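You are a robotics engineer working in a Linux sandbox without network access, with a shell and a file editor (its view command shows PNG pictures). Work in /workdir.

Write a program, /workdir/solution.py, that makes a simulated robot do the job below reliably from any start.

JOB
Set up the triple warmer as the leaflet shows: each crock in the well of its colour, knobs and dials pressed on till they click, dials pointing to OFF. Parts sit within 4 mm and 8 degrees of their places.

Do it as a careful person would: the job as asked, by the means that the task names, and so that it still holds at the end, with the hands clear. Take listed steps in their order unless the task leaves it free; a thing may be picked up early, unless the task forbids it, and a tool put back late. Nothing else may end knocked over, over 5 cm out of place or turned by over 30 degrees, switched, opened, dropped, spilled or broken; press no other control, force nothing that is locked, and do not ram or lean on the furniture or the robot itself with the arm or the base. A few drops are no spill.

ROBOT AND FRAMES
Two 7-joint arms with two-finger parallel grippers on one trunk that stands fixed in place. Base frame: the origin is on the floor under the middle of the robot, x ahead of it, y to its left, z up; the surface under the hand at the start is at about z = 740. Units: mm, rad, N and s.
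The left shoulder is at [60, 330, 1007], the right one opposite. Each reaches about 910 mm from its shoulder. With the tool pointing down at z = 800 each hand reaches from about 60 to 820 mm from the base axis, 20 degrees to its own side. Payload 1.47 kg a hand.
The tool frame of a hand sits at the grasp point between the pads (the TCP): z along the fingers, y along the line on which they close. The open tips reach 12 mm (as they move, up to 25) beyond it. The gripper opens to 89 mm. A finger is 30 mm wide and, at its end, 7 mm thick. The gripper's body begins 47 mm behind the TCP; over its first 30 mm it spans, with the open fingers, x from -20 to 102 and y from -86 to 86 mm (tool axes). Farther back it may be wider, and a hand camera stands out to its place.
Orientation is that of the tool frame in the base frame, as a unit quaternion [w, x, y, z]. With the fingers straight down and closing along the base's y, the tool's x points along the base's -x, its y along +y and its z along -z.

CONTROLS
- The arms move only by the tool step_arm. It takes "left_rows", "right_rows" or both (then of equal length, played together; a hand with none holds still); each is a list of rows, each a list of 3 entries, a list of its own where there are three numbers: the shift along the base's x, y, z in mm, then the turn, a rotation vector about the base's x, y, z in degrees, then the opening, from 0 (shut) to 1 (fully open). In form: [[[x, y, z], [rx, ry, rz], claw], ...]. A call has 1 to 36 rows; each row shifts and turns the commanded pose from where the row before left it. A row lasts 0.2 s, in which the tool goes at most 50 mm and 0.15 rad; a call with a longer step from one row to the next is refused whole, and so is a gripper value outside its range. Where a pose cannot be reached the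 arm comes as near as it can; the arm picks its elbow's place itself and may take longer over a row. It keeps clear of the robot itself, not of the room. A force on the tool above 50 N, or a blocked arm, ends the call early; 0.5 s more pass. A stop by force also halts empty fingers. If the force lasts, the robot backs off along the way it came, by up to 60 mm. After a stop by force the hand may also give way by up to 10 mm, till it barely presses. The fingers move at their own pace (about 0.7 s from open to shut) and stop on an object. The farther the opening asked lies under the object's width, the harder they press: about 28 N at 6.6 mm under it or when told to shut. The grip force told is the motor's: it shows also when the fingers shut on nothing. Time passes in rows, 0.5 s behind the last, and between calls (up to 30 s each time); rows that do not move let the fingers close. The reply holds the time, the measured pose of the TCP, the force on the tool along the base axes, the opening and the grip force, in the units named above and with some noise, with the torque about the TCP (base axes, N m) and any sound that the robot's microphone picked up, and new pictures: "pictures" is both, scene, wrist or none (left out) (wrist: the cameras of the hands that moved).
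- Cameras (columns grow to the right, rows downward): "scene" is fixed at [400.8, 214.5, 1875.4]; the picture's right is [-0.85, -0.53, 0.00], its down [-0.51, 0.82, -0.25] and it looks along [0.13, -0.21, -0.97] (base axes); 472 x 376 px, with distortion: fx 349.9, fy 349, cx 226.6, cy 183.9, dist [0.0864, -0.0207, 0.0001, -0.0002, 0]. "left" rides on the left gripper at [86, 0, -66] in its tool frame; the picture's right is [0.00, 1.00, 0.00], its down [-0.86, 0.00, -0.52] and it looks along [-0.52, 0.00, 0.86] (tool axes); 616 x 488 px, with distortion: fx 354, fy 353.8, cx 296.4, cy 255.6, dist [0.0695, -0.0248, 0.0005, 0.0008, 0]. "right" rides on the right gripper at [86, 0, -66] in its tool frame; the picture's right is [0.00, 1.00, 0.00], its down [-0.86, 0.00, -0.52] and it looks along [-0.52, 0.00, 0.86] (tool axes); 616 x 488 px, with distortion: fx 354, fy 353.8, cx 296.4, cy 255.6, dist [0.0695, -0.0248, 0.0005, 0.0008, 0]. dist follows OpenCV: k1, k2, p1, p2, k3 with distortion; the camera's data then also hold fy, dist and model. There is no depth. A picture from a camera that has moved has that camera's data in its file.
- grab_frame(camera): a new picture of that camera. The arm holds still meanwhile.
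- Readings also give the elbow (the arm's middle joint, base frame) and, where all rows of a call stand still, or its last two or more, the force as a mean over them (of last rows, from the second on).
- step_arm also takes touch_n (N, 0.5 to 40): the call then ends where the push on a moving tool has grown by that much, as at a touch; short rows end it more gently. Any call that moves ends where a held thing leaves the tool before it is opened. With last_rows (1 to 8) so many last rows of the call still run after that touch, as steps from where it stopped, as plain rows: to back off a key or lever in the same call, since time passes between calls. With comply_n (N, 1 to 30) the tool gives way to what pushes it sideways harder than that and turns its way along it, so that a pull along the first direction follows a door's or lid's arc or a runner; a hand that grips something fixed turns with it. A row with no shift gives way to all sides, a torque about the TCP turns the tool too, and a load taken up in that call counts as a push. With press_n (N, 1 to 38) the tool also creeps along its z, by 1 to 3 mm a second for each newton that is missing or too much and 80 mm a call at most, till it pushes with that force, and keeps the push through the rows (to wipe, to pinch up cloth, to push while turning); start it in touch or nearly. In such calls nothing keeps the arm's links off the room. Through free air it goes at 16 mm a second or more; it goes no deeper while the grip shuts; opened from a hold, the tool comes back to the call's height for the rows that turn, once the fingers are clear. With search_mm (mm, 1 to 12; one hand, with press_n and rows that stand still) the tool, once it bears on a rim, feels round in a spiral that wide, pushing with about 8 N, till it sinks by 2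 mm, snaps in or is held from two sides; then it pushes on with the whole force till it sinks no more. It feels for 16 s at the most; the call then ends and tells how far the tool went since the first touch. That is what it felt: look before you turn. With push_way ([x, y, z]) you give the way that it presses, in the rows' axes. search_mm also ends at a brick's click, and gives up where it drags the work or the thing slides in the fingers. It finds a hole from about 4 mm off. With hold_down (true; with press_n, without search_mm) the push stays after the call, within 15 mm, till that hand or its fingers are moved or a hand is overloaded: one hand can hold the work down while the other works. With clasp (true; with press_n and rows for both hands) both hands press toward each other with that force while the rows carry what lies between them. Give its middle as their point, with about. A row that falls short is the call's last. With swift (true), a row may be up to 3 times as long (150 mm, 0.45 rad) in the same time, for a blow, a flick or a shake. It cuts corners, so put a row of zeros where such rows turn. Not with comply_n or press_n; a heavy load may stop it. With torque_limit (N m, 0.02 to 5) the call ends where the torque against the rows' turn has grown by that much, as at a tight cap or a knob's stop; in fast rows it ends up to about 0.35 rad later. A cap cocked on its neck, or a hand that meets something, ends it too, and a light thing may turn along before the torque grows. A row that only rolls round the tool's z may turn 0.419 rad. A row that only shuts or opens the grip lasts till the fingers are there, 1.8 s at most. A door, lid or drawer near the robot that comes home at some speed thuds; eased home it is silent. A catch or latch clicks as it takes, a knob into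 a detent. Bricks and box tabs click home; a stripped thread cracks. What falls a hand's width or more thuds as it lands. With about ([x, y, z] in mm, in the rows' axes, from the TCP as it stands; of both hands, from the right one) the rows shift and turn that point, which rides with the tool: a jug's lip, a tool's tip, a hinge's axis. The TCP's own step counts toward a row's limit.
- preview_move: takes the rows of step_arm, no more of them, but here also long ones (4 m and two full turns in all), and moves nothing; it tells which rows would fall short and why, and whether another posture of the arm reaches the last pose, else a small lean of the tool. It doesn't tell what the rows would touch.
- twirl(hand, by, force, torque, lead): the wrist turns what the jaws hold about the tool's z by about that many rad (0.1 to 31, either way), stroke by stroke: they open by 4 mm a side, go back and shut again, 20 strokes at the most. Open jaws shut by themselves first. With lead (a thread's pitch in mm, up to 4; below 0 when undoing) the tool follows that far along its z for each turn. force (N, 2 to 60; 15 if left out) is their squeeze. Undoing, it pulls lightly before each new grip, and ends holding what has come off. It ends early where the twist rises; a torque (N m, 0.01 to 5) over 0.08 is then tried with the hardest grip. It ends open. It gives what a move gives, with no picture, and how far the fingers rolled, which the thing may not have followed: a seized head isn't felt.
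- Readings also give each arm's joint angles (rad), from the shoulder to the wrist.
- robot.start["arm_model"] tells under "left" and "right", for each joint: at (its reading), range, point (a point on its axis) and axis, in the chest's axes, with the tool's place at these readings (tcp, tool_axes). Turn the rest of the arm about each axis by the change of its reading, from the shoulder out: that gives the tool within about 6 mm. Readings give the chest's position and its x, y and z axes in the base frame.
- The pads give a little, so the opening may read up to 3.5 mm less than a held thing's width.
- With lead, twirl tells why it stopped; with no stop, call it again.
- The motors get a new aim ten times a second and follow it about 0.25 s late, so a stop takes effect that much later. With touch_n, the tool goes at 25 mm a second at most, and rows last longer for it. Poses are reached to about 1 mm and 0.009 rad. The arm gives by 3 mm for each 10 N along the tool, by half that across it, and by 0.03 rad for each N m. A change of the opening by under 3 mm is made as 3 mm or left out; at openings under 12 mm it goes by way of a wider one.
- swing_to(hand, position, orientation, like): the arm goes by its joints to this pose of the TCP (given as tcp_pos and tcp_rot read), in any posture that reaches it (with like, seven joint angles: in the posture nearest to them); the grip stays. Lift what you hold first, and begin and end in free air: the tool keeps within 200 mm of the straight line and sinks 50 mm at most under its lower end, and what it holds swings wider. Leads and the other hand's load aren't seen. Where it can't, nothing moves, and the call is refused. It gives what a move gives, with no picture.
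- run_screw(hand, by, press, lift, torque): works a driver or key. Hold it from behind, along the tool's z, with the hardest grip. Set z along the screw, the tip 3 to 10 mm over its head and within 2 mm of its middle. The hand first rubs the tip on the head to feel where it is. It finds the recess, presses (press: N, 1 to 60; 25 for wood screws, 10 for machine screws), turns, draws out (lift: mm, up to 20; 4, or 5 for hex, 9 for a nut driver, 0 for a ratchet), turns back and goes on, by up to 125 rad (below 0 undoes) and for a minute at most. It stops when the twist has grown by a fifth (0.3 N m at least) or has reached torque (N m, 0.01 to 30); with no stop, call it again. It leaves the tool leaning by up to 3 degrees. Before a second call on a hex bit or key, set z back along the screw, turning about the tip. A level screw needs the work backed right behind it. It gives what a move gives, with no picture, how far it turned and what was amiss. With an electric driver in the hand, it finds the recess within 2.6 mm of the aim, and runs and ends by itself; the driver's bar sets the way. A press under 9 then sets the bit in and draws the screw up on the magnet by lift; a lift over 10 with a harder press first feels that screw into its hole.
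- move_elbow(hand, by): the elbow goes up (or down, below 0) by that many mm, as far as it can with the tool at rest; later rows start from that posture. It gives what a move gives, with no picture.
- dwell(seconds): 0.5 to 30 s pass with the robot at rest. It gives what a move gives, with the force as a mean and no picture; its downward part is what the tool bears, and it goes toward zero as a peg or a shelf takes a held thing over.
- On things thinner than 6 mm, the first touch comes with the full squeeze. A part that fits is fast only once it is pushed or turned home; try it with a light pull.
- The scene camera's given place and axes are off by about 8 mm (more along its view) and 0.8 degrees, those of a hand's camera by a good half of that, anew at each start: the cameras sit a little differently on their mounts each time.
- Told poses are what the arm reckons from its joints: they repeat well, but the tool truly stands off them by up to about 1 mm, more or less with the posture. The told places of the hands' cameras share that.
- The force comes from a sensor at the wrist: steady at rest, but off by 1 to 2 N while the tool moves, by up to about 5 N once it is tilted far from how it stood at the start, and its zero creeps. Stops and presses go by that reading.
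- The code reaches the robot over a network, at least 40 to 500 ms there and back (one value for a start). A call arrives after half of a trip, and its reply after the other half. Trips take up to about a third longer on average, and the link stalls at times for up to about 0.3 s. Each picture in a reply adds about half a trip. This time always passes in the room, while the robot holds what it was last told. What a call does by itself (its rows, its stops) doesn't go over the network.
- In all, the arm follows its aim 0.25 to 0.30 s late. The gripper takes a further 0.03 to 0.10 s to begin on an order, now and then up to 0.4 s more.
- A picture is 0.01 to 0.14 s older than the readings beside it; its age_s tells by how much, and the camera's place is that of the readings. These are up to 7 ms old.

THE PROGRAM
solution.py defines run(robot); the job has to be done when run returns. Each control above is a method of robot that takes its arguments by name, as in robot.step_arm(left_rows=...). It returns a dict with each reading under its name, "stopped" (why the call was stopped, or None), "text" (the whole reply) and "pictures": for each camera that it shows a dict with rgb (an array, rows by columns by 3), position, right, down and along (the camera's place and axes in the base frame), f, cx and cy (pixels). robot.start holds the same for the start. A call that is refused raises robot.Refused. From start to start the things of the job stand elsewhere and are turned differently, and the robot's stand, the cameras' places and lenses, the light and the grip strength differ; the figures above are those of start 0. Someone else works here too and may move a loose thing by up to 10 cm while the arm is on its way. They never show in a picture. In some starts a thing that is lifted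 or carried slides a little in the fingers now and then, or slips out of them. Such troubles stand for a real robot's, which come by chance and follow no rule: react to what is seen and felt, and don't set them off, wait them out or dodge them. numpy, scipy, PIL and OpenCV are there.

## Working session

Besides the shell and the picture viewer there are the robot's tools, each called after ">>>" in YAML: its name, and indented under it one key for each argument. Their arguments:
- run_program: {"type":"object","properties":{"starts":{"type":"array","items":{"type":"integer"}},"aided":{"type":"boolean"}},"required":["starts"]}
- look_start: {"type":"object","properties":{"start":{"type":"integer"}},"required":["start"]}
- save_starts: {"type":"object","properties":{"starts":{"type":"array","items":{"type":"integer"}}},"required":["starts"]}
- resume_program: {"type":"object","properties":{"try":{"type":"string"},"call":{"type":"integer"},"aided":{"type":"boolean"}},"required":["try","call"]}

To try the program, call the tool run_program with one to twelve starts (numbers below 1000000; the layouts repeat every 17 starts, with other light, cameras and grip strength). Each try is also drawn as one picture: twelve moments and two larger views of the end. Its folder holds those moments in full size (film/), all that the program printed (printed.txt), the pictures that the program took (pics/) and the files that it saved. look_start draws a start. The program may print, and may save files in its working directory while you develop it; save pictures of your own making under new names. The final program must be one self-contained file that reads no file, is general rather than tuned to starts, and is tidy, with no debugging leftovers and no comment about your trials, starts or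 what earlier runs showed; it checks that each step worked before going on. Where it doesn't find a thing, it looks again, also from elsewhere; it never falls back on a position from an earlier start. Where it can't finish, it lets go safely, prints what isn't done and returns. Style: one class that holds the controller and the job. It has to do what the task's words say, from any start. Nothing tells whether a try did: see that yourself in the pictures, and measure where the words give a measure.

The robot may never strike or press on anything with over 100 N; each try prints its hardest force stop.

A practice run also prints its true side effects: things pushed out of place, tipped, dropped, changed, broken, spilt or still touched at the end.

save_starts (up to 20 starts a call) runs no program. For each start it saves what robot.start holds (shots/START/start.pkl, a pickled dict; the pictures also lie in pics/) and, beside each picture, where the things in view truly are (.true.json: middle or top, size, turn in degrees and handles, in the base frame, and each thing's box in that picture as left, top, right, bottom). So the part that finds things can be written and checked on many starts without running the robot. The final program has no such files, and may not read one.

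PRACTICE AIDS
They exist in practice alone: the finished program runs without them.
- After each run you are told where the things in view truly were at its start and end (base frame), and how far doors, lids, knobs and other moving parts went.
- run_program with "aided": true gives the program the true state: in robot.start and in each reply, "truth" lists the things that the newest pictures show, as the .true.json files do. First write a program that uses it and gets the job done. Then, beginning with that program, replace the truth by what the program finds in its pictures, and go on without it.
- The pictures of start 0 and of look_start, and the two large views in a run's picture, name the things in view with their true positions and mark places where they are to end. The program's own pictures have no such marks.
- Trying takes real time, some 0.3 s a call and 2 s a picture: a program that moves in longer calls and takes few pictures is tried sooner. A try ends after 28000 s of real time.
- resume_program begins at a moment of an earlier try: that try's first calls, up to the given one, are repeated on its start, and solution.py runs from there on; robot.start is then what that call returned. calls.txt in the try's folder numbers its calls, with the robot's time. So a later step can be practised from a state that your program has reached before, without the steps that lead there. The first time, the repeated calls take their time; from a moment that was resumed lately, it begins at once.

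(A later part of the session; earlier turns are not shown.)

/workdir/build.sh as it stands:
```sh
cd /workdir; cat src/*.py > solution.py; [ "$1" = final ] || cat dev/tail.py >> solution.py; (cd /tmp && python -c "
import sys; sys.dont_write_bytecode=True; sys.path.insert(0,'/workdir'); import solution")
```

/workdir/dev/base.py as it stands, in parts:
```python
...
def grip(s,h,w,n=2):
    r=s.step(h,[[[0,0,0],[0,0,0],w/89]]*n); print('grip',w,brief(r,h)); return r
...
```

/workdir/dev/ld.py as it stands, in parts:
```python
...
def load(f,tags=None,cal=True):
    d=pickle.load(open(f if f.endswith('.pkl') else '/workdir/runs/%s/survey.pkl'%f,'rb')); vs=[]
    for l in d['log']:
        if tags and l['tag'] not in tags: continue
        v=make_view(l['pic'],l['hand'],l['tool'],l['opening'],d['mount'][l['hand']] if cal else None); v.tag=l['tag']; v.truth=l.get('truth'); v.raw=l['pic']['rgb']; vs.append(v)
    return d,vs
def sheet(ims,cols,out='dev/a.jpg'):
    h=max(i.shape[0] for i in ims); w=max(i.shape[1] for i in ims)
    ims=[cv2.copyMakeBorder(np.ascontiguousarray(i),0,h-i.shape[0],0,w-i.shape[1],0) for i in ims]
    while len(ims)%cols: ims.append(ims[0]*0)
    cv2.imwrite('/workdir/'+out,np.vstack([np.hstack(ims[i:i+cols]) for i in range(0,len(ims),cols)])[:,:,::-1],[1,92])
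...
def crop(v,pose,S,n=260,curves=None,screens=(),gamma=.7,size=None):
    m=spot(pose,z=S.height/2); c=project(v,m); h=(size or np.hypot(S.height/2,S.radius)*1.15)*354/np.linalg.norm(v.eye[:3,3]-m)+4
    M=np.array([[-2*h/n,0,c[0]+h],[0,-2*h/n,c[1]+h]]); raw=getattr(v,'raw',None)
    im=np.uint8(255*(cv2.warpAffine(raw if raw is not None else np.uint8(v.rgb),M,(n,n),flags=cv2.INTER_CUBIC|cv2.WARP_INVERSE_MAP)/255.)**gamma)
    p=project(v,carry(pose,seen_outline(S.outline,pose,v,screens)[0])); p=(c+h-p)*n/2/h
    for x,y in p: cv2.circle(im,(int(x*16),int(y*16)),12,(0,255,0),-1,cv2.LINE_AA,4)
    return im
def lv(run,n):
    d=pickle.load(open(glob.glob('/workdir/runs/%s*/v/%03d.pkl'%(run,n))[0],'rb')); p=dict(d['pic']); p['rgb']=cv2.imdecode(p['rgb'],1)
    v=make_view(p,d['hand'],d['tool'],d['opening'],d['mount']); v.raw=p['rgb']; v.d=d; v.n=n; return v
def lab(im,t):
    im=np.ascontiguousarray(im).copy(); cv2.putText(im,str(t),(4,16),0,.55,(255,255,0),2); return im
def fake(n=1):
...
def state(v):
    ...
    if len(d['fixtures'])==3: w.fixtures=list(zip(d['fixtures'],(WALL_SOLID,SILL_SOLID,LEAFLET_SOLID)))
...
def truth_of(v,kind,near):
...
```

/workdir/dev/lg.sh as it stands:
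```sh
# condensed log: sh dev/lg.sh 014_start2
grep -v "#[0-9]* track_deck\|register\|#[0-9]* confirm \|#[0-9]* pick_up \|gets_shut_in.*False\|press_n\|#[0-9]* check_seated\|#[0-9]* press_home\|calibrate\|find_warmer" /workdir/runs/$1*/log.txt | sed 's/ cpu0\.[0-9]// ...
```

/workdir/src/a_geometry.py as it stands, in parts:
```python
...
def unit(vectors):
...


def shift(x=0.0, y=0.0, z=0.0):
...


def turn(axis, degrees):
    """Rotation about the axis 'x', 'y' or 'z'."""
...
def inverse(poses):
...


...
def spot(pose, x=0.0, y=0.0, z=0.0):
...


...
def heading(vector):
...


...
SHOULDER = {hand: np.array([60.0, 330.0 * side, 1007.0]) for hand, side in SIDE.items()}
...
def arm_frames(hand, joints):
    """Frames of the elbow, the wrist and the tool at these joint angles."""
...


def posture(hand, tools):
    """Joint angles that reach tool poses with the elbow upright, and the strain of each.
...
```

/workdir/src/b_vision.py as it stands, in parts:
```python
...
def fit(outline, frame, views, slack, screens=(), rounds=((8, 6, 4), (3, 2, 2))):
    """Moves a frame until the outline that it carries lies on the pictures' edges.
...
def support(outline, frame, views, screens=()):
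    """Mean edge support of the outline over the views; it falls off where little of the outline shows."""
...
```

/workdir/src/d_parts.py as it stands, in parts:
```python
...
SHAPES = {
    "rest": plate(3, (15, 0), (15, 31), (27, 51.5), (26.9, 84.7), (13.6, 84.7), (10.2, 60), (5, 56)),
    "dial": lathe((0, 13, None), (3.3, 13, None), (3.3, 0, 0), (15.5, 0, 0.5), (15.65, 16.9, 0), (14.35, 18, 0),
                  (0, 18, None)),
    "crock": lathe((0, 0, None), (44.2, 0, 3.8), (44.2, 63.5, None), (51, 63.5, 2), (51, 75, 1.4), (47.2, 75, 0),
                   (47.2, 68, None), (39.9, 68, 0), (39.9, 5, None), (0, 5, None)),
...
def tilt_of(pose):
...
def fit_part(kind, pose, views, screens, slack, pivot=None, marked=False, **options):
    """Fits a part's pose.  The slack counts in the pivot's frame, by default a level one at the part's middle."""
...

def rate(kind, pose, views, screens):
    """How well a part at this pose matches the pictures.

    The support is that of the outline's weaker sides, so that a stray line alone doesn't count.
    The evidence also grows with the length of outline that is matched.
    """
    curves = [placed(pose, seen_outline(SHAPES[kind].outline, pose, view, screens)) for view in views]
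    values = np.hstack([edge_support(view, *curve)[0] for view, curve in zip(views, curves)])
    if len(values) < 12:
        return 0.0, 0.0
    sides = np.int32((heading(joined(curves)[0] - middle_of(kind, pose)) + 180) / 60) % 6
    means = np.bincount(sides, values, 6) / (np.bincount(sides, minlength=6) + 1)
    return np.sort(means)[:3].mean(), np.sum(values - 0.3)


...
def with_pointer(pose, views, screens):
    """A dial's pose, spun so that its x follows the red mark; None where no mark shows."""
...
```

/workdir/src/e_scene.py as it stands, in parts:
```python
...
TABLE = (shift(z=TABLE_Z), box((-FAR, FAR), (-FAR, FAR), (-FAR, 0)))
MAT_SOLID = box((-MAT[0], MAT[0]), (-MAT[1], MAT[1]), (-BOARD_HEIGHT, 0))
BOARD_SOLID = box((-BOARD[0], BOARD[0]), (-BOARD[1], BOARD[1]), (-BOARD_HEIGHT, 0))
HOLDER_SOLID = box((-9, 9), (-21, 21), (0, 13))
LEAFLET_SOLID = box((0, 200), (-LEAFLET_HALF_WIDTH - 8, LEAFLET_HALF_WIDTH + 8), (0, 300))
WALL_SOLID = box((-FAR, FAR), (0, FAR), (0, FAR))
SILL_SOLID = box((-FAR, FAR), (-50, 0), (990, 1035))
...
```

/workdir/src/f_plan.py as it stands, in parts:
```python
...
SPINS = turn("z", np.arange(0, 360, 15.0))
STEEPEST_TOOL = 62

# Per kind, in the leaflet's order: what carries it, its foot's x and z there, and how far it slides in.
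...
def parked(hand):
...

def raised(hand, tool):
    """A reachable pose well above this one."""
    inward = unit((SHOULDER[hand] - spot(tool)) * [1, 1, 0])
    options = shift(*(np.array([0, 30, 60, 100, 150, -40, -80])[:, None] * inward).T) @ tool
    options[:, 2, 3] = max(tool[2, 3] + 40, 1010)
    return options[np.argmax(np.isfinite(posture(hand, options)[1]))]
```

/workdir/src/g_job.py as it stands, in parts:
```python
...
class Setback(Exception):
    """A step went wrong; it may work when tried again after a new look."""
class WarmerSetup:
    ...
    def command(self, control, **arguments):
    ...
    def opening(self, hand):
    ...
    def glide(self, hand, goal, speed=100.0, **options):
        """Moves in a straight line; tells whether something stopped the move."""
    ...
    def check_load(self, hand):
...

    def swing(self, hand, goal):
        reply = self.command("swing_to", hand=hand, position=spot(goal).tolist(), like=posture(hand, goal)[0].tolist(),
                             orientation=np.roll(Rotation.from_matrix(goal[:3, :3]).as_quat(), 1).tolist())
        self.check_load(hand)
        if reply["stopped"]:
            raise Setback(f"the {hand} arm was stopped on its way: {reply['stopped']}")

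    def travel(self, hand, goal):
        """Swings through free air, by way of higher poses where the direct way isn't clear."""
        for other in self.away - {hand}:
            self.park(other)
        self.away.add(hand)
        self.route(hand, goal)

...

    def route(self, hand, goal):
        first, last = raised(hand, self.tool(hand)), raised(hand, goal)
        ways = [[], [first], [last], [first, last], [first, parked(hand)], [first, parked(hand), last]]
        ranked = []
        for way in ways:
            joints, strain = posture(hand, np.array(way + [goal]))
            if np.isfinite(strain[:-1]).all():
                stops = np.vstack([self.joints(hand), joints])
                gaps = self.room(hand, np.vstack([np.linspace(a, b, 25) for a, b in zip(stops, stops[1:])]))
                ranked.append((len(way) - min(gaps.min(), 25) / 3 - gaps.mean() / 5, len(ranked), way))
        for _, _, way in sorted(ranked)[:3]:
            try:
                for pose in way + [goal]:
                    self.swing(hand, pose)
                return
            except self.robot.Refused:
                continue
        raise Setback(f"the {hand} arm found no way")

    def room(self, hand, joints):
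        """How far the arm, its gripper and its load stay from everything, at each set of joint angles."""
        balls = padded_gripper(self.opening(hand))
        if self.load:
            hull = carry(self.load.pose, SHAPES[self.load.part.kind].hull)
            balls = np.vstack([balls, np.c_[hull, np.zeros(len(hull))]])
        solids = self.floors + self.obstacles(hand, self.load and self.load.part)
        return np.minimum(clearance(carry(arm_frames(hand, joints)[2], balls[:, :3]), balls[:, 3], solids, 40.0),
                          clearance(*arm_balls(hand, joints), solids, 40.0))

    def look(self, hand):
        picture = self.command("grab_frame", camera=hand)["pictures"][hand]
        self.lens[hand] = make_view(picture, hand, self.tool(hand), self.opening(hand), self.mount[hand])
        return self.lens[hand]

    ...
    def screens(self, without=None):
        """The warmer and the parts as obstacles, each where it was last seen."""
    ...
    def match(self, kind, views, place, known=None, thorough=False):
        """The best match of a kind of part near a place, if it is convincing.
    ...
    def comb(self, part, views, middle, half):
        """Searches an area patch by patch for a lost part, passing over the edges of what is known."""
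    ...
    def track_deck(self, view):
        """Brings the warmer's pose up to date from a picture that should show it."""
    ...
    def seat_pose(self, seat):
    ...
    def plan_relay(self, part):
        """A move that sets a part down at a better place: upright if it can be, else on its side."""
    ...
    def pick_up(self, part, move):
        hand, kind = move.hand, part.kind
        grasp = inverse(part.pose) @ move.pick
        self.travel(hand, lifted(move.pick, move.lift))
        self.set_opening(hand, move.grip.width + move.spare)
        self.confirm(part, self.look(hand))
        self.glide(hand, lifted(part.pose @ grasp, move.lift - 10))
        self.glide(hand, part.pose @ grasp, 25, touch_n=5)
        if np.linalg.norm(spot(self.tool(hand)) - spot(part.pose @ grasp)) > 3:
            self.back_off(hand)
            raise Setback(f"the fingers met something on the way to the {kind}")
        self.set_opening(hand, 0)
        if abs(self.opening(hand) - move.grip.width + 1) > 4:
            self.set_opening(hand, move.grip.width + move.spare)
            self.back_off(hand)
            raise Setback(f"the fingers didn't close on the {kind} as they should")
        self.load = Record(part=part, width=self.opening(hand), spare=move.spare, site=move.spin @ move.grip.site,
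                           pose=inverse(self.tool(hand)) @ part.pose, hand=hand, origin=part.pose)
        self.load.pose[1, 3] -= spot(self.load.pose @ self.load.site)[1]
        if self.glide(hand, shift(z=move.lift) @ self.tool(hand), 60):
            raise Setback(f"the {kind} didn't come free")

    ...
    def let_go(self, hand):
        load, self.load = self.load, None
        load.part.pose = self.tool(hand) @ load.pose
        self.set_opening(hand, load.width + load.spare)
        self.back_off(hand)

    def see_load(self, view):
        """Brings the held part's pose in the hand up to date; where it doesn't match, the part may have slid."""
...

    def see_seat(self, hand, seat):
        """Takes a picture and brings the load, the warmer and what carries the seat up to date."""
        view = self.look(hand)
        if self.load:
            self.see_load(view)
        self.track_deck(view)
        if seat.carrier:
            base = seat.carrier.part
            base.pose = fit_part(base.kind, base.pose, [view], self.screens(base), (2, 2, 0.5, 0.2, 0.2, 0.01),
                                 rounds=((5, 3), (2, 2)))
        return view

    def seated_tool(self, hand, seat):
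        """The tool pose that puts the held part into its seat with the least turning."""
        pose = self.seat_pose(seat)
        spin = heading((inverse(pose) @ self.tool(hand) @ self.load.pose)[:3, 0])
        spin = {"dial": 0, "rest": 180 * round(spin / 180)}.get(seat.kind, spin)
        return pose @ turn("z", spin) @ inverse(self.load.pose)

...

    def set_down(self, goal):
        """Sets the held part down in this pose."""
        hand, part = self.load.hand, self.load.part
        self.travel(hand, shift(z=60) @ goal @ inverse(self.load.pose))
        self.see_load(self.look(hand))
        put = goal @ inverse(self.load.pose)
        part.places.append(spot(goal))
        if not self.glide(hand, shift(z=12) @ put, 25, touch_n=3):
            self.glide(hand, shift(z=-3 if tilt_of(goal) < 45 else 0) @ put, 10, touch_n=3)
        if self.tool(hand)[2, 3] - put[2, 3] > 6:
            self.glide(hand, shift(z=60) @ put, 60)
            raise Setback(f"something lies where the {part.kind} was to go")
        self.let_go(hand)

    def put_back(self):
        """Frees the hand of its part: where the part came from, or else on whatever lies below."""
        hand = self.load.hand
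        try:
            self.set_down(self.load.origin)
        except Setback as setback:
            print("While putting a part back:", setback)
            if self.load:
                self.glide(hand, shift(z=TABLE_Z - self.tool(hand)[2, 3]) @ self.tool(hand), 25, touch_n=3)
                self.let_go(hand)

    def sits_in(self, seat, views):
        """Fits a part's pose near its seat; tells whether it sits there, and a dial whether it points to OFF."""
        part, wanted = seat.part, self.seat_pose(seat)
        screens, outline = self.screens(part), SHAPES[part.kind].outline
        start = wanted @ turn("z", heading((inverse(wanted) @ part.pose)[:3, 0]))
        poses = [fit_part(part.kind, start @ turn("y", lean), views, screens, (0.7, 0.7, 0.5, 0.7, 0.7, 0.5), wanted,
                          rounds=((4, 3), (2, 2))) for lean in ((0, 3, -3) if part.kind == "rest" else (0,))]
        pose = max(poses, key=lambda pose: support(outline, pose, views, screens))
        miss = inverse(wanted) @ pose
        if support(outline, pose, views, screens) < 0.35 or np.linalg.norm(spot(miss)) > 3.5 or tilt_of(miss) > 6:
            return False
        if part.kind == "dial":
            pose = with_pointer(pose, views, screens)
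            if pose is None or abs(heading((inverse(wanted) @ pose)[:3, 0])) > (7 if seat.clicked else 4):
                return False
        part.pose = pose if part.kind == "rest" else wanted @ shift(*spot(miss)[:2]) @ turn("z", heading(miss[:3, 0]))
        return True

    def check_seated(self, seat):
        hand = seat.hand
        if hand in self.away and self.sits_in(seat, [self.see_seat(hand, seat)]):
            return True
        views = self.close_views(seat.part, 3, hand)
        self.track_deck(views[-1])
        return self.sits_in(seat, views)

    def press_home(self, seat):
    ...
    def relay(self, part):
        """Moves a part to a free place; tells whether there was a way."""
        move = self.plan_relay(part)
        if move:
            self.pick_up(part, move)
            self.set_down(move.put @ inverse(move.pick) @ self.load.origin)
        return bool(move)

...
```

>>> run_program:
  starts: [6,8,10,11]
  aided: true

```text
start 6: the program ran to its end; ended at 1236 s after 750 calls; force stops 0; side effects: none; picture: runs/018_start6/film.png
truly, at the start (base frame, mm): triple warmer middle [664.0, -4.0, 780.0], turned -94.0 degrees; small red crock middle [774.0, 309.0, 784.0], turned 100.0 degrees; small lid middle [530.0, -512.0, 754.0], turned -29.0 degrees; lid rest middle [491.0, 114.0, 792.0], turned -91.0 degrees; small cream crock middle [702.0, 507.0, 783.0], turned -23.0 degrees; small lid middle [493.0, -297.0, 764.0], turned 24.0 degrees; lid rest middle [490.0, 29.0, 792.0], turned -91.0 degrees; small green crock middle [480.0, 404.0, 787.0], turned -90.0 degrees; small lid middle [760.0, -447.0, 763.0], turned 13.0 degrees; lid rest middle [489.0, -56.0, 792.0], turned -91.0 degrees; spoon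 cup middle [397.0, -204.0, 756.0], turned -35.0 degrees; lid knob middle [784.0, -327.0, 753.0], turned 60.0 degrees; grey dial middle [449.0, 233.0, 757.0], turned -149.0 degrees; lid knob middle [666.0, -296.0, 763.0], turned 92.0 degrees; grey dial middle [498.0, 491.0, 749.0], turned -118.0 degrees; lid knob middle [752.0, -257.0, 763.0], turned -82.0 degrees
truly, at the end (base frame, mm): triple warmer middle [664.0, -4.0, 780.0], turned -94.0 degrees; small red crock middle [684.0, 116.0, 799.0], turned 142.0 degrees; small lid middle [669.0, -125.0, 844.0], turned 73.0 degrees; lid rest middle [753.0, 111.0, 830.0], turned -94.0 degrees; small cream crock middle [677.0, -5.0, 799.0], turned -128.0 degrees; small lid middle [683.0, 117.0, 844.0], turned 35.0 degrees; lid rest middle [745.0, -8.0, 830.0], turned -94.0 degrees; small green crock middle [669.0, -124.0, 799.0], turned -28.0 degrees; small lid middle [676.0, -4.0, 844.0], turned 25.0 degrees; lid rest middle [737.0, -128.0, 830.0], turned -93.0 degrees; spoon cup middle [598.0, -59.0, 814.0], turned 41.0 degrees; lid knob middle [669.0, -125.0, 858.0], turned 117.0 degrees; grey dial middle [587.0, -119.0, 817.0], turned -91.0 degrees; lid knob middle [676.0, -4.0, 858.0], turned -163.0 degrees; grey dial middle [603.0, 121.0, 817.0], turned -94.0 degrees; lid knob middle [683.0, 117.0, 858.0], turned -101.0 degrees
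Setback: the right arm found no way
Setback: the right arm found no way
Setback: the right arm found no way
Setback: the right arm found no way
Setback: the right arm found no way
Setback: the right arm found no way
The warmer is set up.

start 8: the program ran to its end; ended at 981 s after 590 calls; force stops 0; side effects: none; picture: runs/018_start8/film.png
truly, at the start (base frame, mm): triple warmer middle [625.0, 96.0, 780.0], turned -84.0 degrees; small red crock middle [565.0, 380.0, 787.0], turned -91.0 degrees; small lid middle [526.0, -362.0, 763.0], turned -60.0 degrees; lid rest middle [438.0, 208.0, 792.0], turned -90.0 degrees; small cream crock middle [696.0, 498.0, 787.0], turned -100.0 degrees; small lid middle [470.0, -186.0, 764.0], turned -142.0 degrees; lid rest middle [438.0, 123.0, 792.0], turned -90.0 degrees; small green crock middle [412.0, 477.0, 787.0], turned -125.0 degrees; small lid middle [726.0, -332.0, 762.0], turned -145.0 degrees; lid rest middle [438.0, 38.0, 792.0], turned -90.0 degrees; spoon cup middle [376.0, 110.0, 771.0], turned 124.0 degrees; lid knob middle [734.0, -191.0, 753.0], turned 29.0 degrees; grey dial middle [574.0, 476.0, 759.0], turned 96.0 degrees; lid knob middle [367.0, -129.0, 753.0], turned 165.0 degrees; grey dial middle [386.0, 307.0, 749.0], turned -138.0 degrees; lid knob middle [621.0, -389.0, 753.0], turned 105.0 degrees
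truly, at the end (base frame, mm): triple warmer middle [625.0, 96.0, 780.0], turned -84.0 degrees; small red crock middle [624.0, 217.0, 799.0], turned -11.0 degrees; small lid middle [637.0, 98.0, 844.0], turned 68.0 degrees; lid rest middle [693.0, 225.0, 830.0], turned -83.0 degrees; small cream crock middle [639.0, 98.0, 799.0], turned 163.0 degrees; small lid middle [623.0, 216.0, 844.0], turned 135.0 degrees; lid rest middle [704.0, 105.0, 831.0], turned -84.0 degrees; small green crock middle [651.0, -22.0, 799.0], turned 14.0 degrees; small lid middle [651.0, -22.0, 844.0], turned -136.0 degrees; lid rest middle [720.0, -14.0, 830.0], turned -84.0 degrees; spoon cup middle [570.0, 29.0, 814.0], turned -123.0 degrees; lid knob middle [623.0, 216.0, 858.0], turned 67.0 degrees; grey dial middle [557.0, 88.0, 817.0], turned -83.0 degrees; lid knob middle [637.0, 98.0, 858.0], turned 139.0 degrees; grey dial middle [570.0, -31.0, 817.0], turned -86.0 degrees; lid knob middle [651.0, -22.0, 858.0], turned -143.0 degrees
Setback: the lid has moved
Setback: the lid isn't where it was
The warmer is set up.

start 10: the program ran to its end; ended at 936 s after 660 calls; force stops 0; side effects: none; picture: runs/018_start10/film.png
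truly, at the start (base frame, mm): triple warmer middle [619.0, 46.0, 780.0], turned -88.0 degrees; small red crock middle [535.0, 319.0, 787.0], turned -89.0 degrees; small lid middle [405.0, -287.0, 764.0], turned 140.0 degrees; lid rest middle [435.0, 167.0, 792.0], turned -90.0 degrees; small cream crock middle [663.0, 503.0, 785.0], turned 32.0 degrees; small lid middle [555.0, -242.0, 764.0], turned -90.0 degrees; lid rest middle [435.0, 82.0, 792.0], turned -90.0 degrees; small green crock middle [381.0, 355.0, 787.0], turned -142.0 degrees; small lid middle [760.0, -336.0, 759.0], turned -43.0 degrees; lid rest middle [435.0, -3.0, 792.0], turned -90.0 degrees; spoon cup middle [459.0, -183.0, 767.0], turned -178.0 degrees; lid knob middle [651.0, -380.0, 763.0], turned 150.0 degrees; grey dial middle [445.0, 245.0, 756.0], turned -164.0 degrees; lid knob middle [596.0, -422.0, 753.0], turned -79.0 degrees; grey dial middle [639.0, 336.0, 759.0], turned -166.0 degrees; lid knob middle [706.0, -215.0, 763.0], turned 30.0 degrees
truly, at the end (base frame, mm): triple warmer middle [619.0, 46.0, 780.0], turned -88.0 degrees; small red crock middle [627.0, 167.0, 799.0], turned 2.0 degrees; small lid middle [636.0, -75.0, 844.0], turned 68.0 degrees; lid rest middle [696.0, 168.0, 830.0], turned -88.0 degrees; small cream crock middle [631.0, 46.0, 799.0], turned -75.0 degrees; small lid middle [626.0, 166.0, 844.0], turned 16.0 degrees; lid rest middle [698.0, 49.0, 831.0], turned -88.0 degrees; small green crock middle [636.0, -75.0, 799.0], turned 9.0 degrees; small lid middle [632.0, 45.0, 844.0], turned 18.0 degrees; lid rest middle [704.0, -72.0, 830.0], turned -89.0 degrees; spoon cup middle [558.0, -16.0, 814.0], turned 48.0 degrees; lid knob middle [632.0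, 45.0, 858.0], turned 107.0 degrees; grey dial middle [553.0, -76.0, 817.0], turned -87.0 degrees; lid knob middle [636.0, -75.0, 858.0], turned 119.0 degrees; grey dial middle [550.0, 44.0, 817.0], turned -89.0 degrees; lid knob middle [626.0, 166.0, 858.0], turned 1.0 degrees
Setback: the red knob doesn't sit right
Setback: the red knob doesn't sit right
Setback: the red knob doesn't sit right
Setback: the red knob doesn't sit right
Setback: the red knob doesn't sit right
Setback: the red knob doesn't sit right
Setback: the red knob doesn't sit right
Setback: the red knob doesn't sit right
Setback: the red knob doesn't sit right
Setback: the red knob doesn't sit right
Setback: the red knob doesn't sit right
Setback: the red knob doesn't sit right
Setback: the red knob doesn't sit right
Setback: the red knob doesn't sit right
Not done: red knob

start 11: the program ran to its end; ended at 883 s after 568 calls; force stops 0; side effects: none; picture: runs/018_start11/film.png
truly, at the start (base frame, mm): triple warmer middle [605.0, 42.0, 780.0], turned -90.0 degrees; small red crock middle [395.0, 469.0, 787.0], turned 124.0 degrees; small lid middle [450.0, -438.0, 760.0], turned 73.0 degrees; lid rest middle [435.0, 167.0, 792.0], turned -90.0 degrees; small cream crock middle [654.0, 471.0, 787.0], turned 9.0 degrees; small lid middle [582.0, -251.0, 764.0], turned 116.0 degrees; lid rest middle [435.0, 82.0, 792.0], turned -90.0 degrees; small green crock middle [385.0, 306.0, 787.0], turned -151.0 degrees; small lid middle [655.0, -412.0, 763.0], turned 126.0 degrees; lid rest middle [435.0, -3.0, 792.0], turned -90.0 degrees; spoon cup middle [363.0, 28.0, 771.0], turned 24.0 degrees; lid knob middle [540.0, -341.0, 763.0], turned -103.0 degrees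; grey dial middle [541.0, 530.0, 749.0], turned 62.0 degrees; lid knob middle [366.0, -163.0, 754.0], turned -50.0 degrees; grey dial middle [738.0, 199.0, 749.0], turned -25.0 degrees; lid knob middle [746.0, -308.0, 753.0], turned 134.0 degrees
truly, at the end (base frame, mm): triple warmer middle [605.0, 42.0, 780.0], turned -90.0 degrees; small red crock middle [617.0, 162.0, 799.0], turned -40.0 degrees; small lid middle [619.0, -79.0, 844.0], turned -32.0 degrees; lid rest middle [686.0, 162.0, 830.0], turned -90.0 degrees; small cream crock middle [618.0, 42.0, 799.0], turned -67.0 degrees; small lid middle [615.0, 161.0, 844.0], turned 73.0 degrees; lid rest middle [686.0, 42.0, 830.0], turned -90.0 degrees; small green crock middle [619.0, -78.0, 799.0], turned -1.0 degrees; small lid middle [617.0, 42.0, 844.0], turned -114.0 degrees; lid rest middle [686.0, -77.0, 830.0], turned -90.0 degrees; spoon cup middle [543.0, -17.0, 814.0], turned 24.0 degrees; lid knob middle [619.0, -79.0, 858.0], turned 60.0 degrees; grey dial middle [536.0, 162.0, 817.0], turned -90.0 degrees; lid knob middle [615.0, 161.0, 858.0], turned 2.0 degrees; grey dial middle [536.0, -78.0, 817.0], turned -90.0 degrees; lid knob middle [617.0, 42.0, 858.0], turned 179.0 degrees
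The warmer is set up.
```

```bash
cd /workdir && sh dev/lg.sh 018_start6 210 | grep -B6 -A3 -m3 "REFUSED\|found no way" | head -50; echo; sh dev/lg.sh 018_start10 200 | grep -A14 "red knob ->" | head -24
```

```text
   sits_in [view145] True [ -0.3   0.1   0.    0.   -0.  -45.3] 0.51
   #545 T3 <678.5 -118.6 899.5 t171.9 h26> F [ 0.1 -0.1  0.7] op 0.0 stop5
   sits_in [view147] True [  0.   -0.9   0.    0.   -0.  -45.3] 0.55
#557 measure cup<415.9 -177.5 756.9 t91.3 h47> ->  
#557 plan_seating cup<415.9 -177.5 756.9 t91.3 h47> cup ->  
#557 plan_relay cup<415.9 -177.5 756.9 t91.3 h47> -> move(right c5.3 lean-40 w34 sp14 pick<383.4 -222.9 771.1 t128.7 h54> put<524.1 -312.8 805.5 t140.0 h30>)  cpu1.0
   REFUSED swing_to it found no way there; nothing moved
   REFUSED swing_to it found no way there; nothing moved
   REFUSED swing_to it found no way there; nothing moved
!! set_down the right arm found no way
#568 see_load view152 ->  held [ 23.8  -0.2 -53.3] lean -39.2 roll 0.2 spin 179.8
#572 set_down <416.5 -177.5 756.9 t91.3 h47> ->  

#405 plan_seating knob<704.5 -215.3 748.6 t0.0 h-0> red knob -> move(right c0.7 lean20 w30 sp14 pick<703.5 -219.1 781.9 t160.0 h75> put<624.1 162.1 876.2 t160.0 h47>) 
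#415 see_load view115 ->  held [ -6.2  -0.1 -32.2] lean 19.3 roll -0.1 spin -75.8
#417 see_load view116 ->  held [ -5.7  -0.2 -32.2] lean 19.8 roll -0.1 spin -75.9
   #420 T4 <624.5 160.8 877.1 t160.2 h47> F [-0.2  0.4 -0.2] op 29.6 stop8
   sits_in [view117] True [  -0.2   -0.1   -0.    -0.    -0.  -134.9] 0.60
   #429 T3 <635.1 173.6 898.5 t172.1 h61> F [0.  0.4 0.4] op 0.0 stop6
   sits_in [view119] False [   0.4    0.8   -0.7    0.    -0.1 -134.9] 0.07
   sits_in [view120 view121 view122] False [   0.4    0.8   -0.7    0.    -0.1 -134.9] 0.30
   sits_in [view123] False [   0.8    1.1   -0.6    0.    -0.1 -134.9] 0.25
   sits_in [view124 view125 view126] False [   0.8    1.1   -0.6    0.    -0.1 -134.9] 0.33
   sits_in [view127] False [   1.     0.9   -0.7    0.1   -0.1 -134.9] 0.26
   sits_in [view128 view129 view130] False [   1.     0.9   -0.7    0.1   -0.1 -134.9] 0.28
   sits_in [view131] False [   0.9    0.4   -0.7    0.1   -0.1 -134.9] 0.27
   sits_in [view132 view133 view134] False [   0.9    0.4   -0.7    0.1   -0.1 -134.9] 0.27
   sits_in [view135] False [   0.5    0.6   -0.7    0.    -0.1 -134.9] 0.26
```

```bash
cd /workdir && cat > dev/q9.py <<'E'
exec(open('dev/ld.py').read())
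ims=[]
for n in (117,118,119,120,121,122):
    v=lv('018_start10',n); w=state(v); q=min([q for q in w.parts if q.kind=='knob'],key=lambda q:np.linalg.norm(spot(q.pose)-[626,166,845]))
    l=min([q for q in w.parts if q.kind=='lid'],key=lambda q:np.linalg.norm(spot(q.pose)-[626,166,830]))
    print(n,spot(q.pose),spot(l.pose),truth_of(v,'knob',spot(q.pose))['centre'],truth_of(v,'lid',spot(l.pose))['centre'])
    ims.append(lab(crop(v,q.pose,SHAPES['knob'],330,screens=w.screens(q),size=30),n))
sheet(ims,3)
E
python dev/q9.py; sh dev/lg.sh 018_start6 210 | grep -A3 "plan_relay cup\|plan_seating cup.*move" | grep -v REFUSED | cut -c1-200 | tail -32
```

```text
117 [628.52 164.69 844.84] [628.3  164.18 829.26] [629.0, 165.0, 859.0] [629.0, 166.0, 844.0]
118 [628.15 163.82 843.12] [628.01 163.94 829.12] [629.0, 165.0, 859.0] [629.0, 166.0, 844.0]
119 [629.49 165.05 843.68] [629.1  164.85 830.24] [626.0, 166.0, 858.0] [626.0, 166.0, 844.0]
120 [629.5  164.62 843.87] [630.37 164.38 830.56] [626.0, 166.0, 858.0] [626.0, 166.0, 844.0]
121 [629.5  164.62 843.87] [630.37 164.38 830.56] [626.0, 166.0, 858.0] [626.0, 166.0, 844.0]
122 [629.5  164.62 843.87] [630.37 164.38 830.56] [626.0, 166.0, 858.0] [626.0, 166.0, 844.0]
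#557 plan_relay cup<415.9 -177.5 756.9 t91.3 h47> -> move(right c5.3 lean-40 w34 sp14 pick<383.4 -222.9 771.1 t128.7 h54> put<524.1 -312.8 805.5 t140.0 h30>)  cpu1.0
--
#580 plan_relay cup<415.0 -176.3 757.1 t91.4 h69> -> move(right c5.2 lean-50 w34 sp14 pick<384.0 -219.5 772.3 t138.6 h54> put<510.7 -304.0 802.7 t130.0 h90>)  cpu1.1
--
#601 plan_relay cup<415.1 -176.0 756.9 t91.3 h56> -> move(right c5.2 lean-50 w34 sp14 pick<384.2 -219.2 772.2 t138.7 h54> put<510.7 -304.0 802.7 t130.0 h90>)  cpu1.0
--
#622 plan_relay cup<416.1 -176.2 756.8 t91.2 h23> -> move(right c5.3 lean-40 w34 sp14 pick<383.3 -221.5 771.1 t128.8 h54> put<524.1 -312.8 805.5 t140.0 h30>)  cpu1.1
--
#644 plan_relay cup<415.8 -175.8 756.9 t91.2 h22> -> move(right c5.3 lean-40 w34 sp14 pick<383.4 -221.3 771.2 t128.8 h55> put<524.1 -312.8 805.5 t140.0 h30>)  cpu1.0
--
#666 plan_relay cup<415.5 -174.2 757.2 t91.4 h76> -> move(right c5.3 lean-40 w34 sp14 pick<383.2 -219.9 771.3 t128.6 h55> put<524.1 -312.8 805.5 t140.0 h30>) 
--
#688 plan_relay cup<415.7 -174.8 756.9 t91.3 h80> -> move(right c5.3 lean-40 w34 sp14 pick<383.0 -220.2 771.2 t128.7 h54> put<524.1 -312.8 805.5 t140.0 h30>)  cpu1.1
#700 see_load view182 ->  held [ 22.5   0.1 -53.6] lean -38.2 roll -0.1 spin 179.5
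--
#710 plan_seating cup<510.8 -321.7 749.7 t0.0 h-150> cup -> move(right c0.1 lean0 w34 sp14 pick<510.8 -321.7 808.9 t180.0 h-90> put<599.0 -57.3 841.5 t180.0 h-4>) 
#720 see_load view186 ->  held [  0.5  -0.3 -59.3] lean 0.3 roll 0.7 spin -60.3
#722 see_load view187 ->  held [  0.8  -0.5 -58.8] lean 0.1 roll 0.9 spin -60.3
   #725 T4 <597.9 -58.1 842.0 t179.0 h-4> F [0.  0.  0.7] op 32.8 stop14
```

View /workdir/dev/a.jpg

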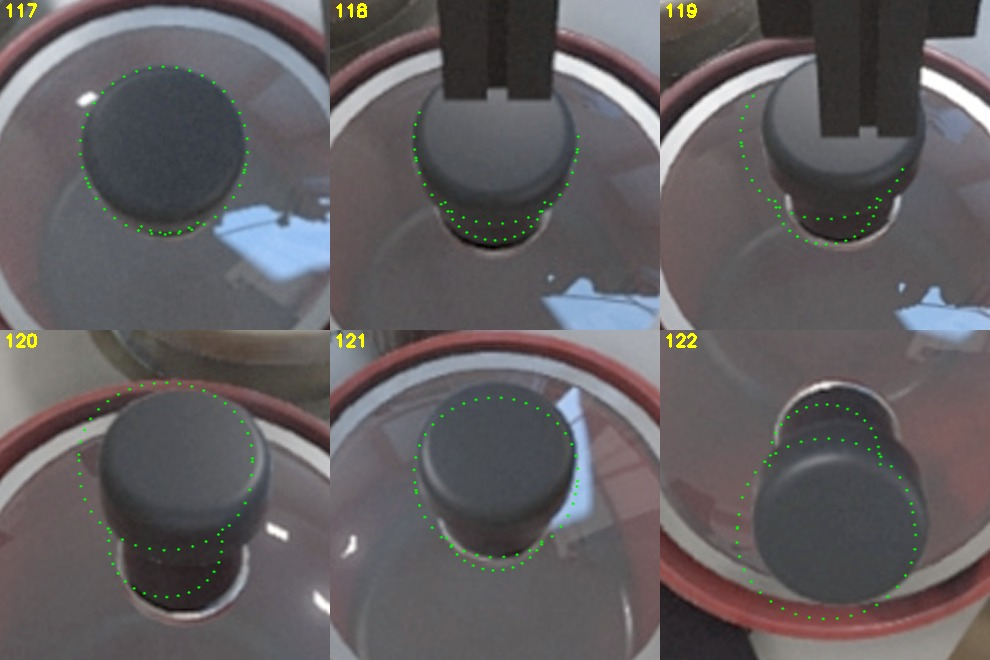

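```bash
cd /workdir && sed -n '560,574p;690,703p' runs/018_start6/calls.txt | paste - - - -; cat > dev/q10.py <<'E'
exec(open('dev/ld.py').read())
def f(x): return '<%s t%.0f h%.0f>' % (' '.join('%.0f' % v for v in x[:3, 3]), tilt_of(x), heading(x[:3, 2]))
v=lv('018_start6',151); w=state(v)
p=[q for q in w.parts if q.kind=='cup'][0]; m=w.plan_relay(p); h=m.hand
a=shift(z=m.lift)@m.pick; b=shift(z=60)@m.put
for n,t in (('a',a),('first',raised(h,a)),('park',parked(h)),('last',raised(h,b)),('b',b)): print(n,f(t),*posture(h,t))
for n,(s,e) in dict(ab=(a,b),lb=(raised(h,b),b),al=(a,raised(h,b)),fb=(raised(h,a),b)).items():
    T=arm_frames(h,np.linspace(posture(h,s)[0],posture(h,e)[0],21))[2]; P=spot(T); L=np.linspace(P[0],P[-1],200)
    print(n,'sink',(min(P[0,2],P[-1,2])-P[:,2].min()).round(),'off',np.linalg.norm(P[:,None]-L,axis=2).min(1).max().round())
E
python dev/q10.py
```

```text
560 935.8 s swing_to	561 937.2 s step_arm	562 937.5 s grab_frame	563 938.6 s step_arm
564 941.6 s step_arm	565 943.0 s step_arm	566 944.9 s step_arm	567 946.7 s swing_to
568 947.0 s grab_frame	569 950.0 s step_arm	570 952.2 s step_arm	571 953.4 s step_arm
572 955.1 s step_arm	573 956.6 s step_arm	574 960.1 s swing_to	690 1166.2 s swing_to
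691 1167.6 s step_arm	692 1167.9 s grab_frame	693 1169.1 s step_arm	694 1171.9 s step_arm
695 1173.6 s step_arm	696 1175.4 s step_arm	697 1180.6 s swing_to	698 1183.3 s swing_to
699 1186.0 s swing_to	700 1186.2 s grab_frame	701 1189.2 s step_arm	702 1191.8 s step_arm
703 1193.0 s step_arm			
a <383 -223 831 t129 h54> [-0.44  0.3  -0.    2.88 -1.36 -0.9  -0.05] 3.3306235421254304
first <383 -223 1010 t129 h54> [-0.04 -0.89 -0.    2.88  1.02  0.87 -1.57] 1.4552346836176655
park <330 -330 1090 t170 h-0> [ 0.   -0.86  0.    2.42 -0.    1.41  0.  ] 0.4994183255836896
last <524 -313 1010 t140 h-150> [ 0.17  0.55  0.    1.2  -0.25  2.05 -0.39] 0.230074097903138
b <524 -313 866 t140 h-150> [ 0.16  0.63  0.    1.48 -0.23  1.69 -0.31] 0.0
ab sink 95.0 off 168.0
lb sink 0.0 off 6.0
al sink 72.0 off 257.0
fb sink 0.0 off 34.0
```

```bash
cd /workdir && cat > dev/ed.py <<'E'
class F:
    def __init__(s,f): s.f='/workdir/'+f; s.s=open(s.f).read()
    def __enter__(s): return s
    def __exit__(s,t,*a):
        if t is None: open(s.f,'w').write(s.s)
    def rep(s,a,b):
        assert s.s.count(a)==1,(s.s.count(a),a)
        s.s=s.s.replace(a,b)
    def between(s,a,b,new):
        assert s.s.count(a)==1,(s.s.count(a),a)
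        i=s.s.index(a); j=s.s.index(b,i); s.s=s.s[:i]+new+s.s[j:]
E
python - <<'E'
exec(open('/workdir/dev/ed.py').read())
with F('src/g_job.py') as f:
    f.between('''    def swing(self''','''    def travel(''','''    def swing(self, hand, goal, joints):
        reply = self.command("swing_to", hand=hand, position=spot(goal).tolist(), like=joints.tolist(),
                             orientation=np.roll(Rotation.from_matrix(goal[:3, :3]).as_quat(), 1).tolist())
        self.check_load(hand)
        if reply["stopped"]:
            raise Setback(f"the {hand} arm was stopped on its way: {reply['stopped']}")

''')
    f.between('''    def route(self''','''    def room(''','''    def route(self, hand, goal):
        refused = []
        while len(refused) < 4:
            way = next((way for way in self.ways(hand, goal) if not any(np.allclose(way[0], stop) for stop in refused)), None)
            if way is None:
                break
            try:
                for stop in way:
                    for joints in swing_stops(hand, self.joints(hand), stop):
                        self.swing(hand, goal if joints is way[-1] else arm_frames(hand, joints)[2], joints)
                return
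            except self.robot.Refused:
                refused.append(stop)
        raise Setback(f"the {hand} arm found no way")

    def ways(self, hand, goal):
        """Clear ways to a pose, the best first; a way is a list of joint angles."""
        start, (end, strain) = self.joints(hand), posture(hand, goal)
        if np.isinf(strain):
            return
        if self.room(hand, np.linspace(start, end, 30)).min() > 25:
            yield [end]
        least = min(3, *self.room(hand, np.array([start, end]))) - 1
        firsts, lasts = ([[]] + [[stop] for stop in raised(hand, joints)] for joints in (start, end))
        ranked = []
        for first, middle, last in itertools.product(firsts, ([], [posture(hand, parked(hand))[0]]), lasts):
            way = first + middle + last + [end]
            gaps = self.room(hand, np.vstack([np.linspace(a, b, 25) for a, b in zip([start] + way, way)]))
            if gaps.min() > least:
                ranked.append((len(way) - min(gaps.min(), 25) / 3 - gaps.mean() / 5, len(ranked), way))
        yield from (way for _, _, way in sorted(ranked))

''')
    f.between('''    def see_seat(''','''    def seated_tool(''','''    def see_seat(self, hand, seat):
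        """Takes a picture and brings the load, the warmer and what carries the seat up to date."""
        view = self.look(hand)
        if self.load:
            self.see_load(view)
        self.track_deck(view)
        self.see_carrier(seat, [view])
        return view

    def see_carrier(self, seat, views):
        """Follows the crock or lid that carries a seat; it has some play in its own seat."""
        if seat.carrier:
            base = seat.carrier.part
            starts = [base.pose, *(self.seat_pose(seat.carrier) @ NUDGES)][:8 if base.kind == "lid" else 1]
            base.pose = best_fit(base.kind, starts, views, self.screens(base), (2, 2, 0.5, 0.2, 0.2, 0.01))[0]

''')
    f.between('''        part, wanted = seat.part, self.seat_pose(seat)''','''        if part.kind == "dial":
            pose = with_pointer(pose, views, screens)''','''        part, wanted = seat.part, self.seat_pose(seat)
        screens = self.screens(part)
        spin = turn("z", heading((inverse(wanted) @ part.pose)[:3, 0]))
        plays = {"rest": turn("y", (0, 3, -3)), "lid": NUDGES}.get(part.kind, NUDGES[:1])
        pose, score = best_fit(part.kind, wanted @ plays @ spin, views, screens, (1, 1, 0.5, 0.7, 0.7, 0.5))
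        miss = inverse(wanted) @ pose
        if score < 0.35 or np.linalg.norm(spot(miss)) > 3.8 or tilt_of(miss) > 6:
            return False
''')
    f.rep('''        self.track_deck(views[-1])
''','''        self.track_deck(views[-1])
        self.see_carrier(seat, views)
''')
with F('src/f_plan.py') as f:
    f.s=f.s[:f.s.index('def raised(')]+'''def raised(hand, joints):
    """Postures well above this one: with the tool drawn straight up, if that can be, and with the shoulder raised."""
    tool = arm_frames(hand, joints)[2]
    inward = unit((SHOULDER[hand] - spot(tool)) * [1, 1, 0])
    options = shift(*(np.array([0, 30, 60, 100, 150, -40, -80])[:, None] * inward).T) @ tool
    options[:, 2, 3] = max(tool[2, 3] + 40, 1010)
    drawn_up, strain = posture(hand, options)
    return [*drawn_up[np.isfinite(strain)][:1], joints - [0, 0.4, 0, 0, 0, 0, 0]]


def swing_stops(hand, start, end):
    """Cuts a swing into pieces that stay near their straight lines; gives the joint angles at their ends."""
    places = spot(arm_frames(hand, np.linspace(start, end, 15))[2])
    stray = np.linalg.norm(places[:, None] - np.linspace(places[0], places[-1], 40), axis=2).min(1).max()
    if stray < 160 and places[:, 2].min() > places[[0, -1], 2].min() - 35:
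        return [end]
    middle = (start + end) / 2
    return swing_stops(hand, start, middle) + swing_stops(hand, middle, end)


'''
    f.rep('''STEEPEST_TOOL = 62
''','''NUDGES = shift(*np.vstack([[0, 0, 0], spot(SPINS[::4], 2.5)]).T)
STEEPEST_TOOL = 62
''')
with F('src/d_parts.py') as f:
    f.rep('''def rate(kind''','''def best_fit(kind, starts, views, screens, slack):
    """The best of the poses that these near ones lead to, and its support."""
    poses = [fit_part(kind, start, views, screens, slack, start, rounds=((4, 3), (2, 2))) for start in starts]
    return max(((pose, support(SHAPES[kind].outline, pose, views, screens)) for pose in poses), key=lambda fit: fit[1])


def rate(kind''')
E
sh build.sh; cat > dev/q11.py <<'E'
exec(open('dev/ld.py').read())
def restore(run,call):
    w=fake(); d=pickle.load(open(glob.glob('runs/%s*/s/%04d.pkl'%(run,call))[0],'rb'))
    S=dict(mat=MAT_SOLID, board=BOARD_SOLID, holder=HOLDER_SOLID, leaf=LEAFLET_SOLID, wall=WALL_SOLID, sill=SILL_SOLID, table=TABLE[1])
    for k in ('floors','fixtures','holders'): d[k]=[(p,S[n]) for p,n in d[k]]
    vars(w).update(d); return w
E
tail -n +2 dev/q11.py >> dev/ld.py; ls runs/018_start10/s | tr '\n' ' ' | cut -c150-400; cat > dev/q11.py <<'E'
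exec(open('dev/ld.py').read())
c=max(int(f[-8:-4]) for f in glob.glob('runs/018_start10/s/*') if int(f[-8:-4])<440)
for ns in ([119],[120,121,122],[123]):
    w=restore('018_start10',c); seat=[s for s in w.seats if s.name=='red knob'][0]; vs=[lv('018_start10',n) for n in ns]
    t=time.time(); w.track_deck(vs[-1]); w.see_carrier(seat,vs); print(ns,w.sits_in(seat,vs),spot(seat.part.pose),spot(seat.carrier.part.pose),support(SHAPES['knob'].outline,seat.part.pose,vs,w.screens(seat.part)),time.time()-t)
v=lv('018_start6',151); w=state(v)
p=[q for q in w.parts if q.kind=='cup'][0]; m=w.plan_relay(p); h=m.hand
a=shift(z=m.lift)@m.pick; b=shift(z=60)@m.put
w.readings[h+'_joint angles']=posture(h,a)[0]; t=time.time()
for way in itertools.islice(w.ways(h,b),3): print(np.array(way),[len(swing_stops(h,x,y)) for x,y in zip([w.joints(h)]+way,way)],time.time()-t)
E
python dev/q11.py
```

```text
pkl 0281.pkl 0282.pkl 0306.pkl 0307.pkl 0329.pkl 0330.pkl 0353.pkl 0354.pkl 0377.pkl 0378.pkl 0399.pkl 0400.pkl 0422.pkl 0434.pkl 0441.pkl 0448.pkl 0455.pkl 0462.pkl 0469.pkl 0476.pkl 0483.pkl 0490.pkl 0497.pkl 0504.pkl 0511.pkl 0518.pkl 0525.pkl 0532
[119] True [626.32 166.39 844.24] [625.83 165.26 830.24] 0.5279621108084996 0.16678118705749512
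[120, 121, 122] True [626.04 165.64 844.4 ] [625.91 165.55 830.4 ] 0.5492342670082417 0.37404465675354004
[123] True [624.98 164.6  844.61] [625.83 165.17 830.61] 0.6901622655232668 0.1557903289794922
[[ 0.   -0.86  0.    2.42 -0.    1.41  0.  ]
 [ 0.16  0.63  0.    1.48 -0.23  1.69 -0.31]] [2, 1] 0.08780717849731445
[[ 0.   -0.86  0.    2.42 -0.    1.41  0.  ]
 [ 0.17  0.55  0.    1.2  -0.25  2.05 -0.39]
 [ 0.16  0.63  0.    1.48 -0.23  1.69 -0.31]] [2, 1, 1] 0.08899474143981934
[[ 0.   -0.86  0.    2.42 -0.    1.41  0.  ]
 [ 0.16  0.23  0.    1.48 -0.23  1.69 -0.31]
 [ 0.16  0.63  0.    1.48 -0.23  1.69 -0.31]] [2, 1, 1] 0.09008121490478516
```

```bash
cd /workdir && python - <<'E'
exec(open('/workdir/dev/ed.py').read())
with F('src/g_job.py') as f:
    f.rep('''        start, (end, strain) = self.joints(hand), posture(hand, goal)
        if np.isinf(strain):
            return
''','''        start, end = self.joints(hand), posture(hand, goal)[0]
''')
    f.rep('''        self.load = Record(part=part, width=self.opening(hand), spare=move.spare, site=move.spin @ move.grip.site,
                           pose=inverse(self.tool(hand)) @ part.pose, hand=hand, origin=part.pose)''','''        self.load = Record(part=part, move=move, width=self.opening(hand), site=move.spin @ move.grip.site,
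                           pose=inverse(self.tool(hand)) @ part.pose, origin=part.pose)''')
    f.rep('''load.width + load.spare)''','''load.width + load.move.spare)''')
    f.rep('''    def set_down(self, goal):
        """Sets the held part down in this pose."""
        hand, part = self.load.hand, self.load.part
        self.travel(hand, shift(z=60) @ goal @ inverse(self.load.pose))
''','''    def set_down(self, planned):
        """Sets the held part down where this tool pose was meant to bring it."""
        move, part = self.load.move, self.load.part
        hand, goal = move.hand, planned @ inverse(move.pick) @ self.load.origin
        self.travel(hand, shift(z=move.lift) @ planned)
''')
    f.rep('''            self.glide(hand, shift(z=60) @ put, 60)
''','''            self.glide(hand, shift(z=move.lift) @ put, 60)
''')
    f.rep('''        hand = self.load.hand
        try:
            self.set_down(self.load.origin)''','''        hand = self.load.move.hand
        try:
            self.set_down(self.load.move.pick)''')
    f.rep('''self.set_down(move.put @ inverse(move.pick) @ self.load.origin)''','''self.set_down(move.put)''')
E
cat > dev/an.py <<'E'
# anomalies of runs: python dev/an.py 018
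import sys,glob,re
for f in sorted(glob.glob('/workdir/runs/%s*/log.txt'%sys.argv[1])):
    out=[]; taps=0; name=''; presses=[]
    for l in open(f):
        m=re.match(r'\d+ #(\d+) plan_seating (\w+)<.*?> (.*?) -> (move\(\w+ c(\S+))?',l)
        if m:
            if taps>1: out.append('%s:%dtaps'%(name,taps))
            taps=0; name='#%s %s'%(m[1],m[3].replace(' ','-'))
            if m[5] and float(m[5])>4: out.append('%s:cost%s'%(name,m[5]))
        if "'touch_n': 4}" in l: taps+=1
        m=re.match(r'\d+ #(\d+) plan_relay (\w+)<\S+ \S+ \S+ t(\d+).*?> -> (move\(\w+ c(\S+))?',l)
        if m: out.append('#%s relay(%s t%s c%s)'%(m[1],m[2],m[3],m[5]))
        if l.startswith('!!'): out.append('!'+l[3:].strip())
        if 'REFUSED' in l: out.append('REFUSED')
        if 'thud' in l: out.append('THUD'+l.split()[0])
        if 'Traceback' in l: out.append('CRASH')
        m=re.match(r'\d+ #(\d+) check_seated (.*?) -> False',l)
        if m: out.append('#%s BAD(%s)'%(m[1],m[2]))
        m=re.match(r'\d+ #(\d+) comb (\w+)',l)
        if m: out.append('#%s comb(%s)'%(m[1],m[2]))
        if re.search(r'stopped.*(blocked|above|exceed)',l): out.append('STOP'+l.split()[0])
        if l.startswith('cpu'): out.append('cpu%d'%float(l.split()[1]))
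    if taps>1: out.append('%s:%dtaps'%(name,taps))
    print(f.split('/')[-2],'; '.join(out)[:int(sys.argv[2]) if len(sys.argv)>2 else 900])
E
sh build.sh; python dev/an.py 018 700; ls -la --time-style=full-iso runs/018_start*/log.txt runs/018_start*/v/000.pkl | cut -c30-
```

```text
018_start10 #86 cream-rest:2taps; #141 relay(dial t31 c1.7); #192 cream-dial:2taps; #441 BAD(red knob); #448 BAD(red knob); #455 BAD(red knob); #462 BAD(red knob); #469 BAD(red knob); #476 BAD(red knob); #483 BAD(red knob); #490 BAD(red knob); #497 BAD(red knob); #504 BAD(red knob); #511 BAD(red knob); #518 BAD(red knob); #525 BAD(red knob); #532 BAD(red knob); #572 green-knob:2taps; #613 relay(cup t91 c3.1); cpu57; #633 cup:2taps
018_start11 #67 relay(dial t0 c1.0); #194 cream-dial:6taps; #424 relay(knob t76 c2.4); #445 red-knob:2taps; cpu49
018_start6 #65 green-rest:6taps; #154 relay(dial t38 c1.4); #247 relay(dial t0 cNone); #251 relay(crock t0 c0.4); #272 red-dial:2taps; #557 relay(cup t91 c5.3); REFUSED; REFUSED; REFUSED; !set_down the right arm found no way; #580 relay(cup t91 c5.2); REFUSED; REFUSED; REFUSED; !set_down the right arm found no way; #601 relay(cup t91 c5.2); REFUSED; REFUSED; REFUSED; !set_down the right arm found no way; #622 relay(cup t91 c5.3); REFUSED; REFUSED; REFUSED; !set_down the right arm found no way; #644 relay(cup t91 c5.3); REFUSED; REFUSED; REFUSED; !set_down the right arm found no way; #666 relay(cup t91 c5.3); REFUSED; REFUSED; REFUSED; !set_down the right arm found no way; REFUSED; #688 relay(cup t91 c5
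018_start8 #162 red-rest:2taps; !confirm the lid has moved; !pick_up the lid has moved; !measure the lid isn't where it was; #463 red-knob:2taps; cpu68
97 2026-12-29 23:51:16.100387573 +0000 runs/018_start10/log.txt
91 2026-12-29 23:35:01.455342218 +0000 runs/018_start10/v/000.pkl
47 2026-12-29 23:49:25.806410909 +0000 runs/018_start11/log.txt
85 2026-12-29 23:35:04.507663556 +0000 runs/018_start11/v/000.pkl
41 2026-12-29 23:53:35.960204037 +0000 runs/018_start6/log.txt
38 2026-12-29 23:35:02.037071055 +0000 runs/018_start6/v/000.pkl
54 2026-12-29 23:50:19.596258162 +0000 runs/018_start8/log.txt
29 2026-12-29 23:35:01.021648452 +0000 runs/018_start8/v/000.pkl
```

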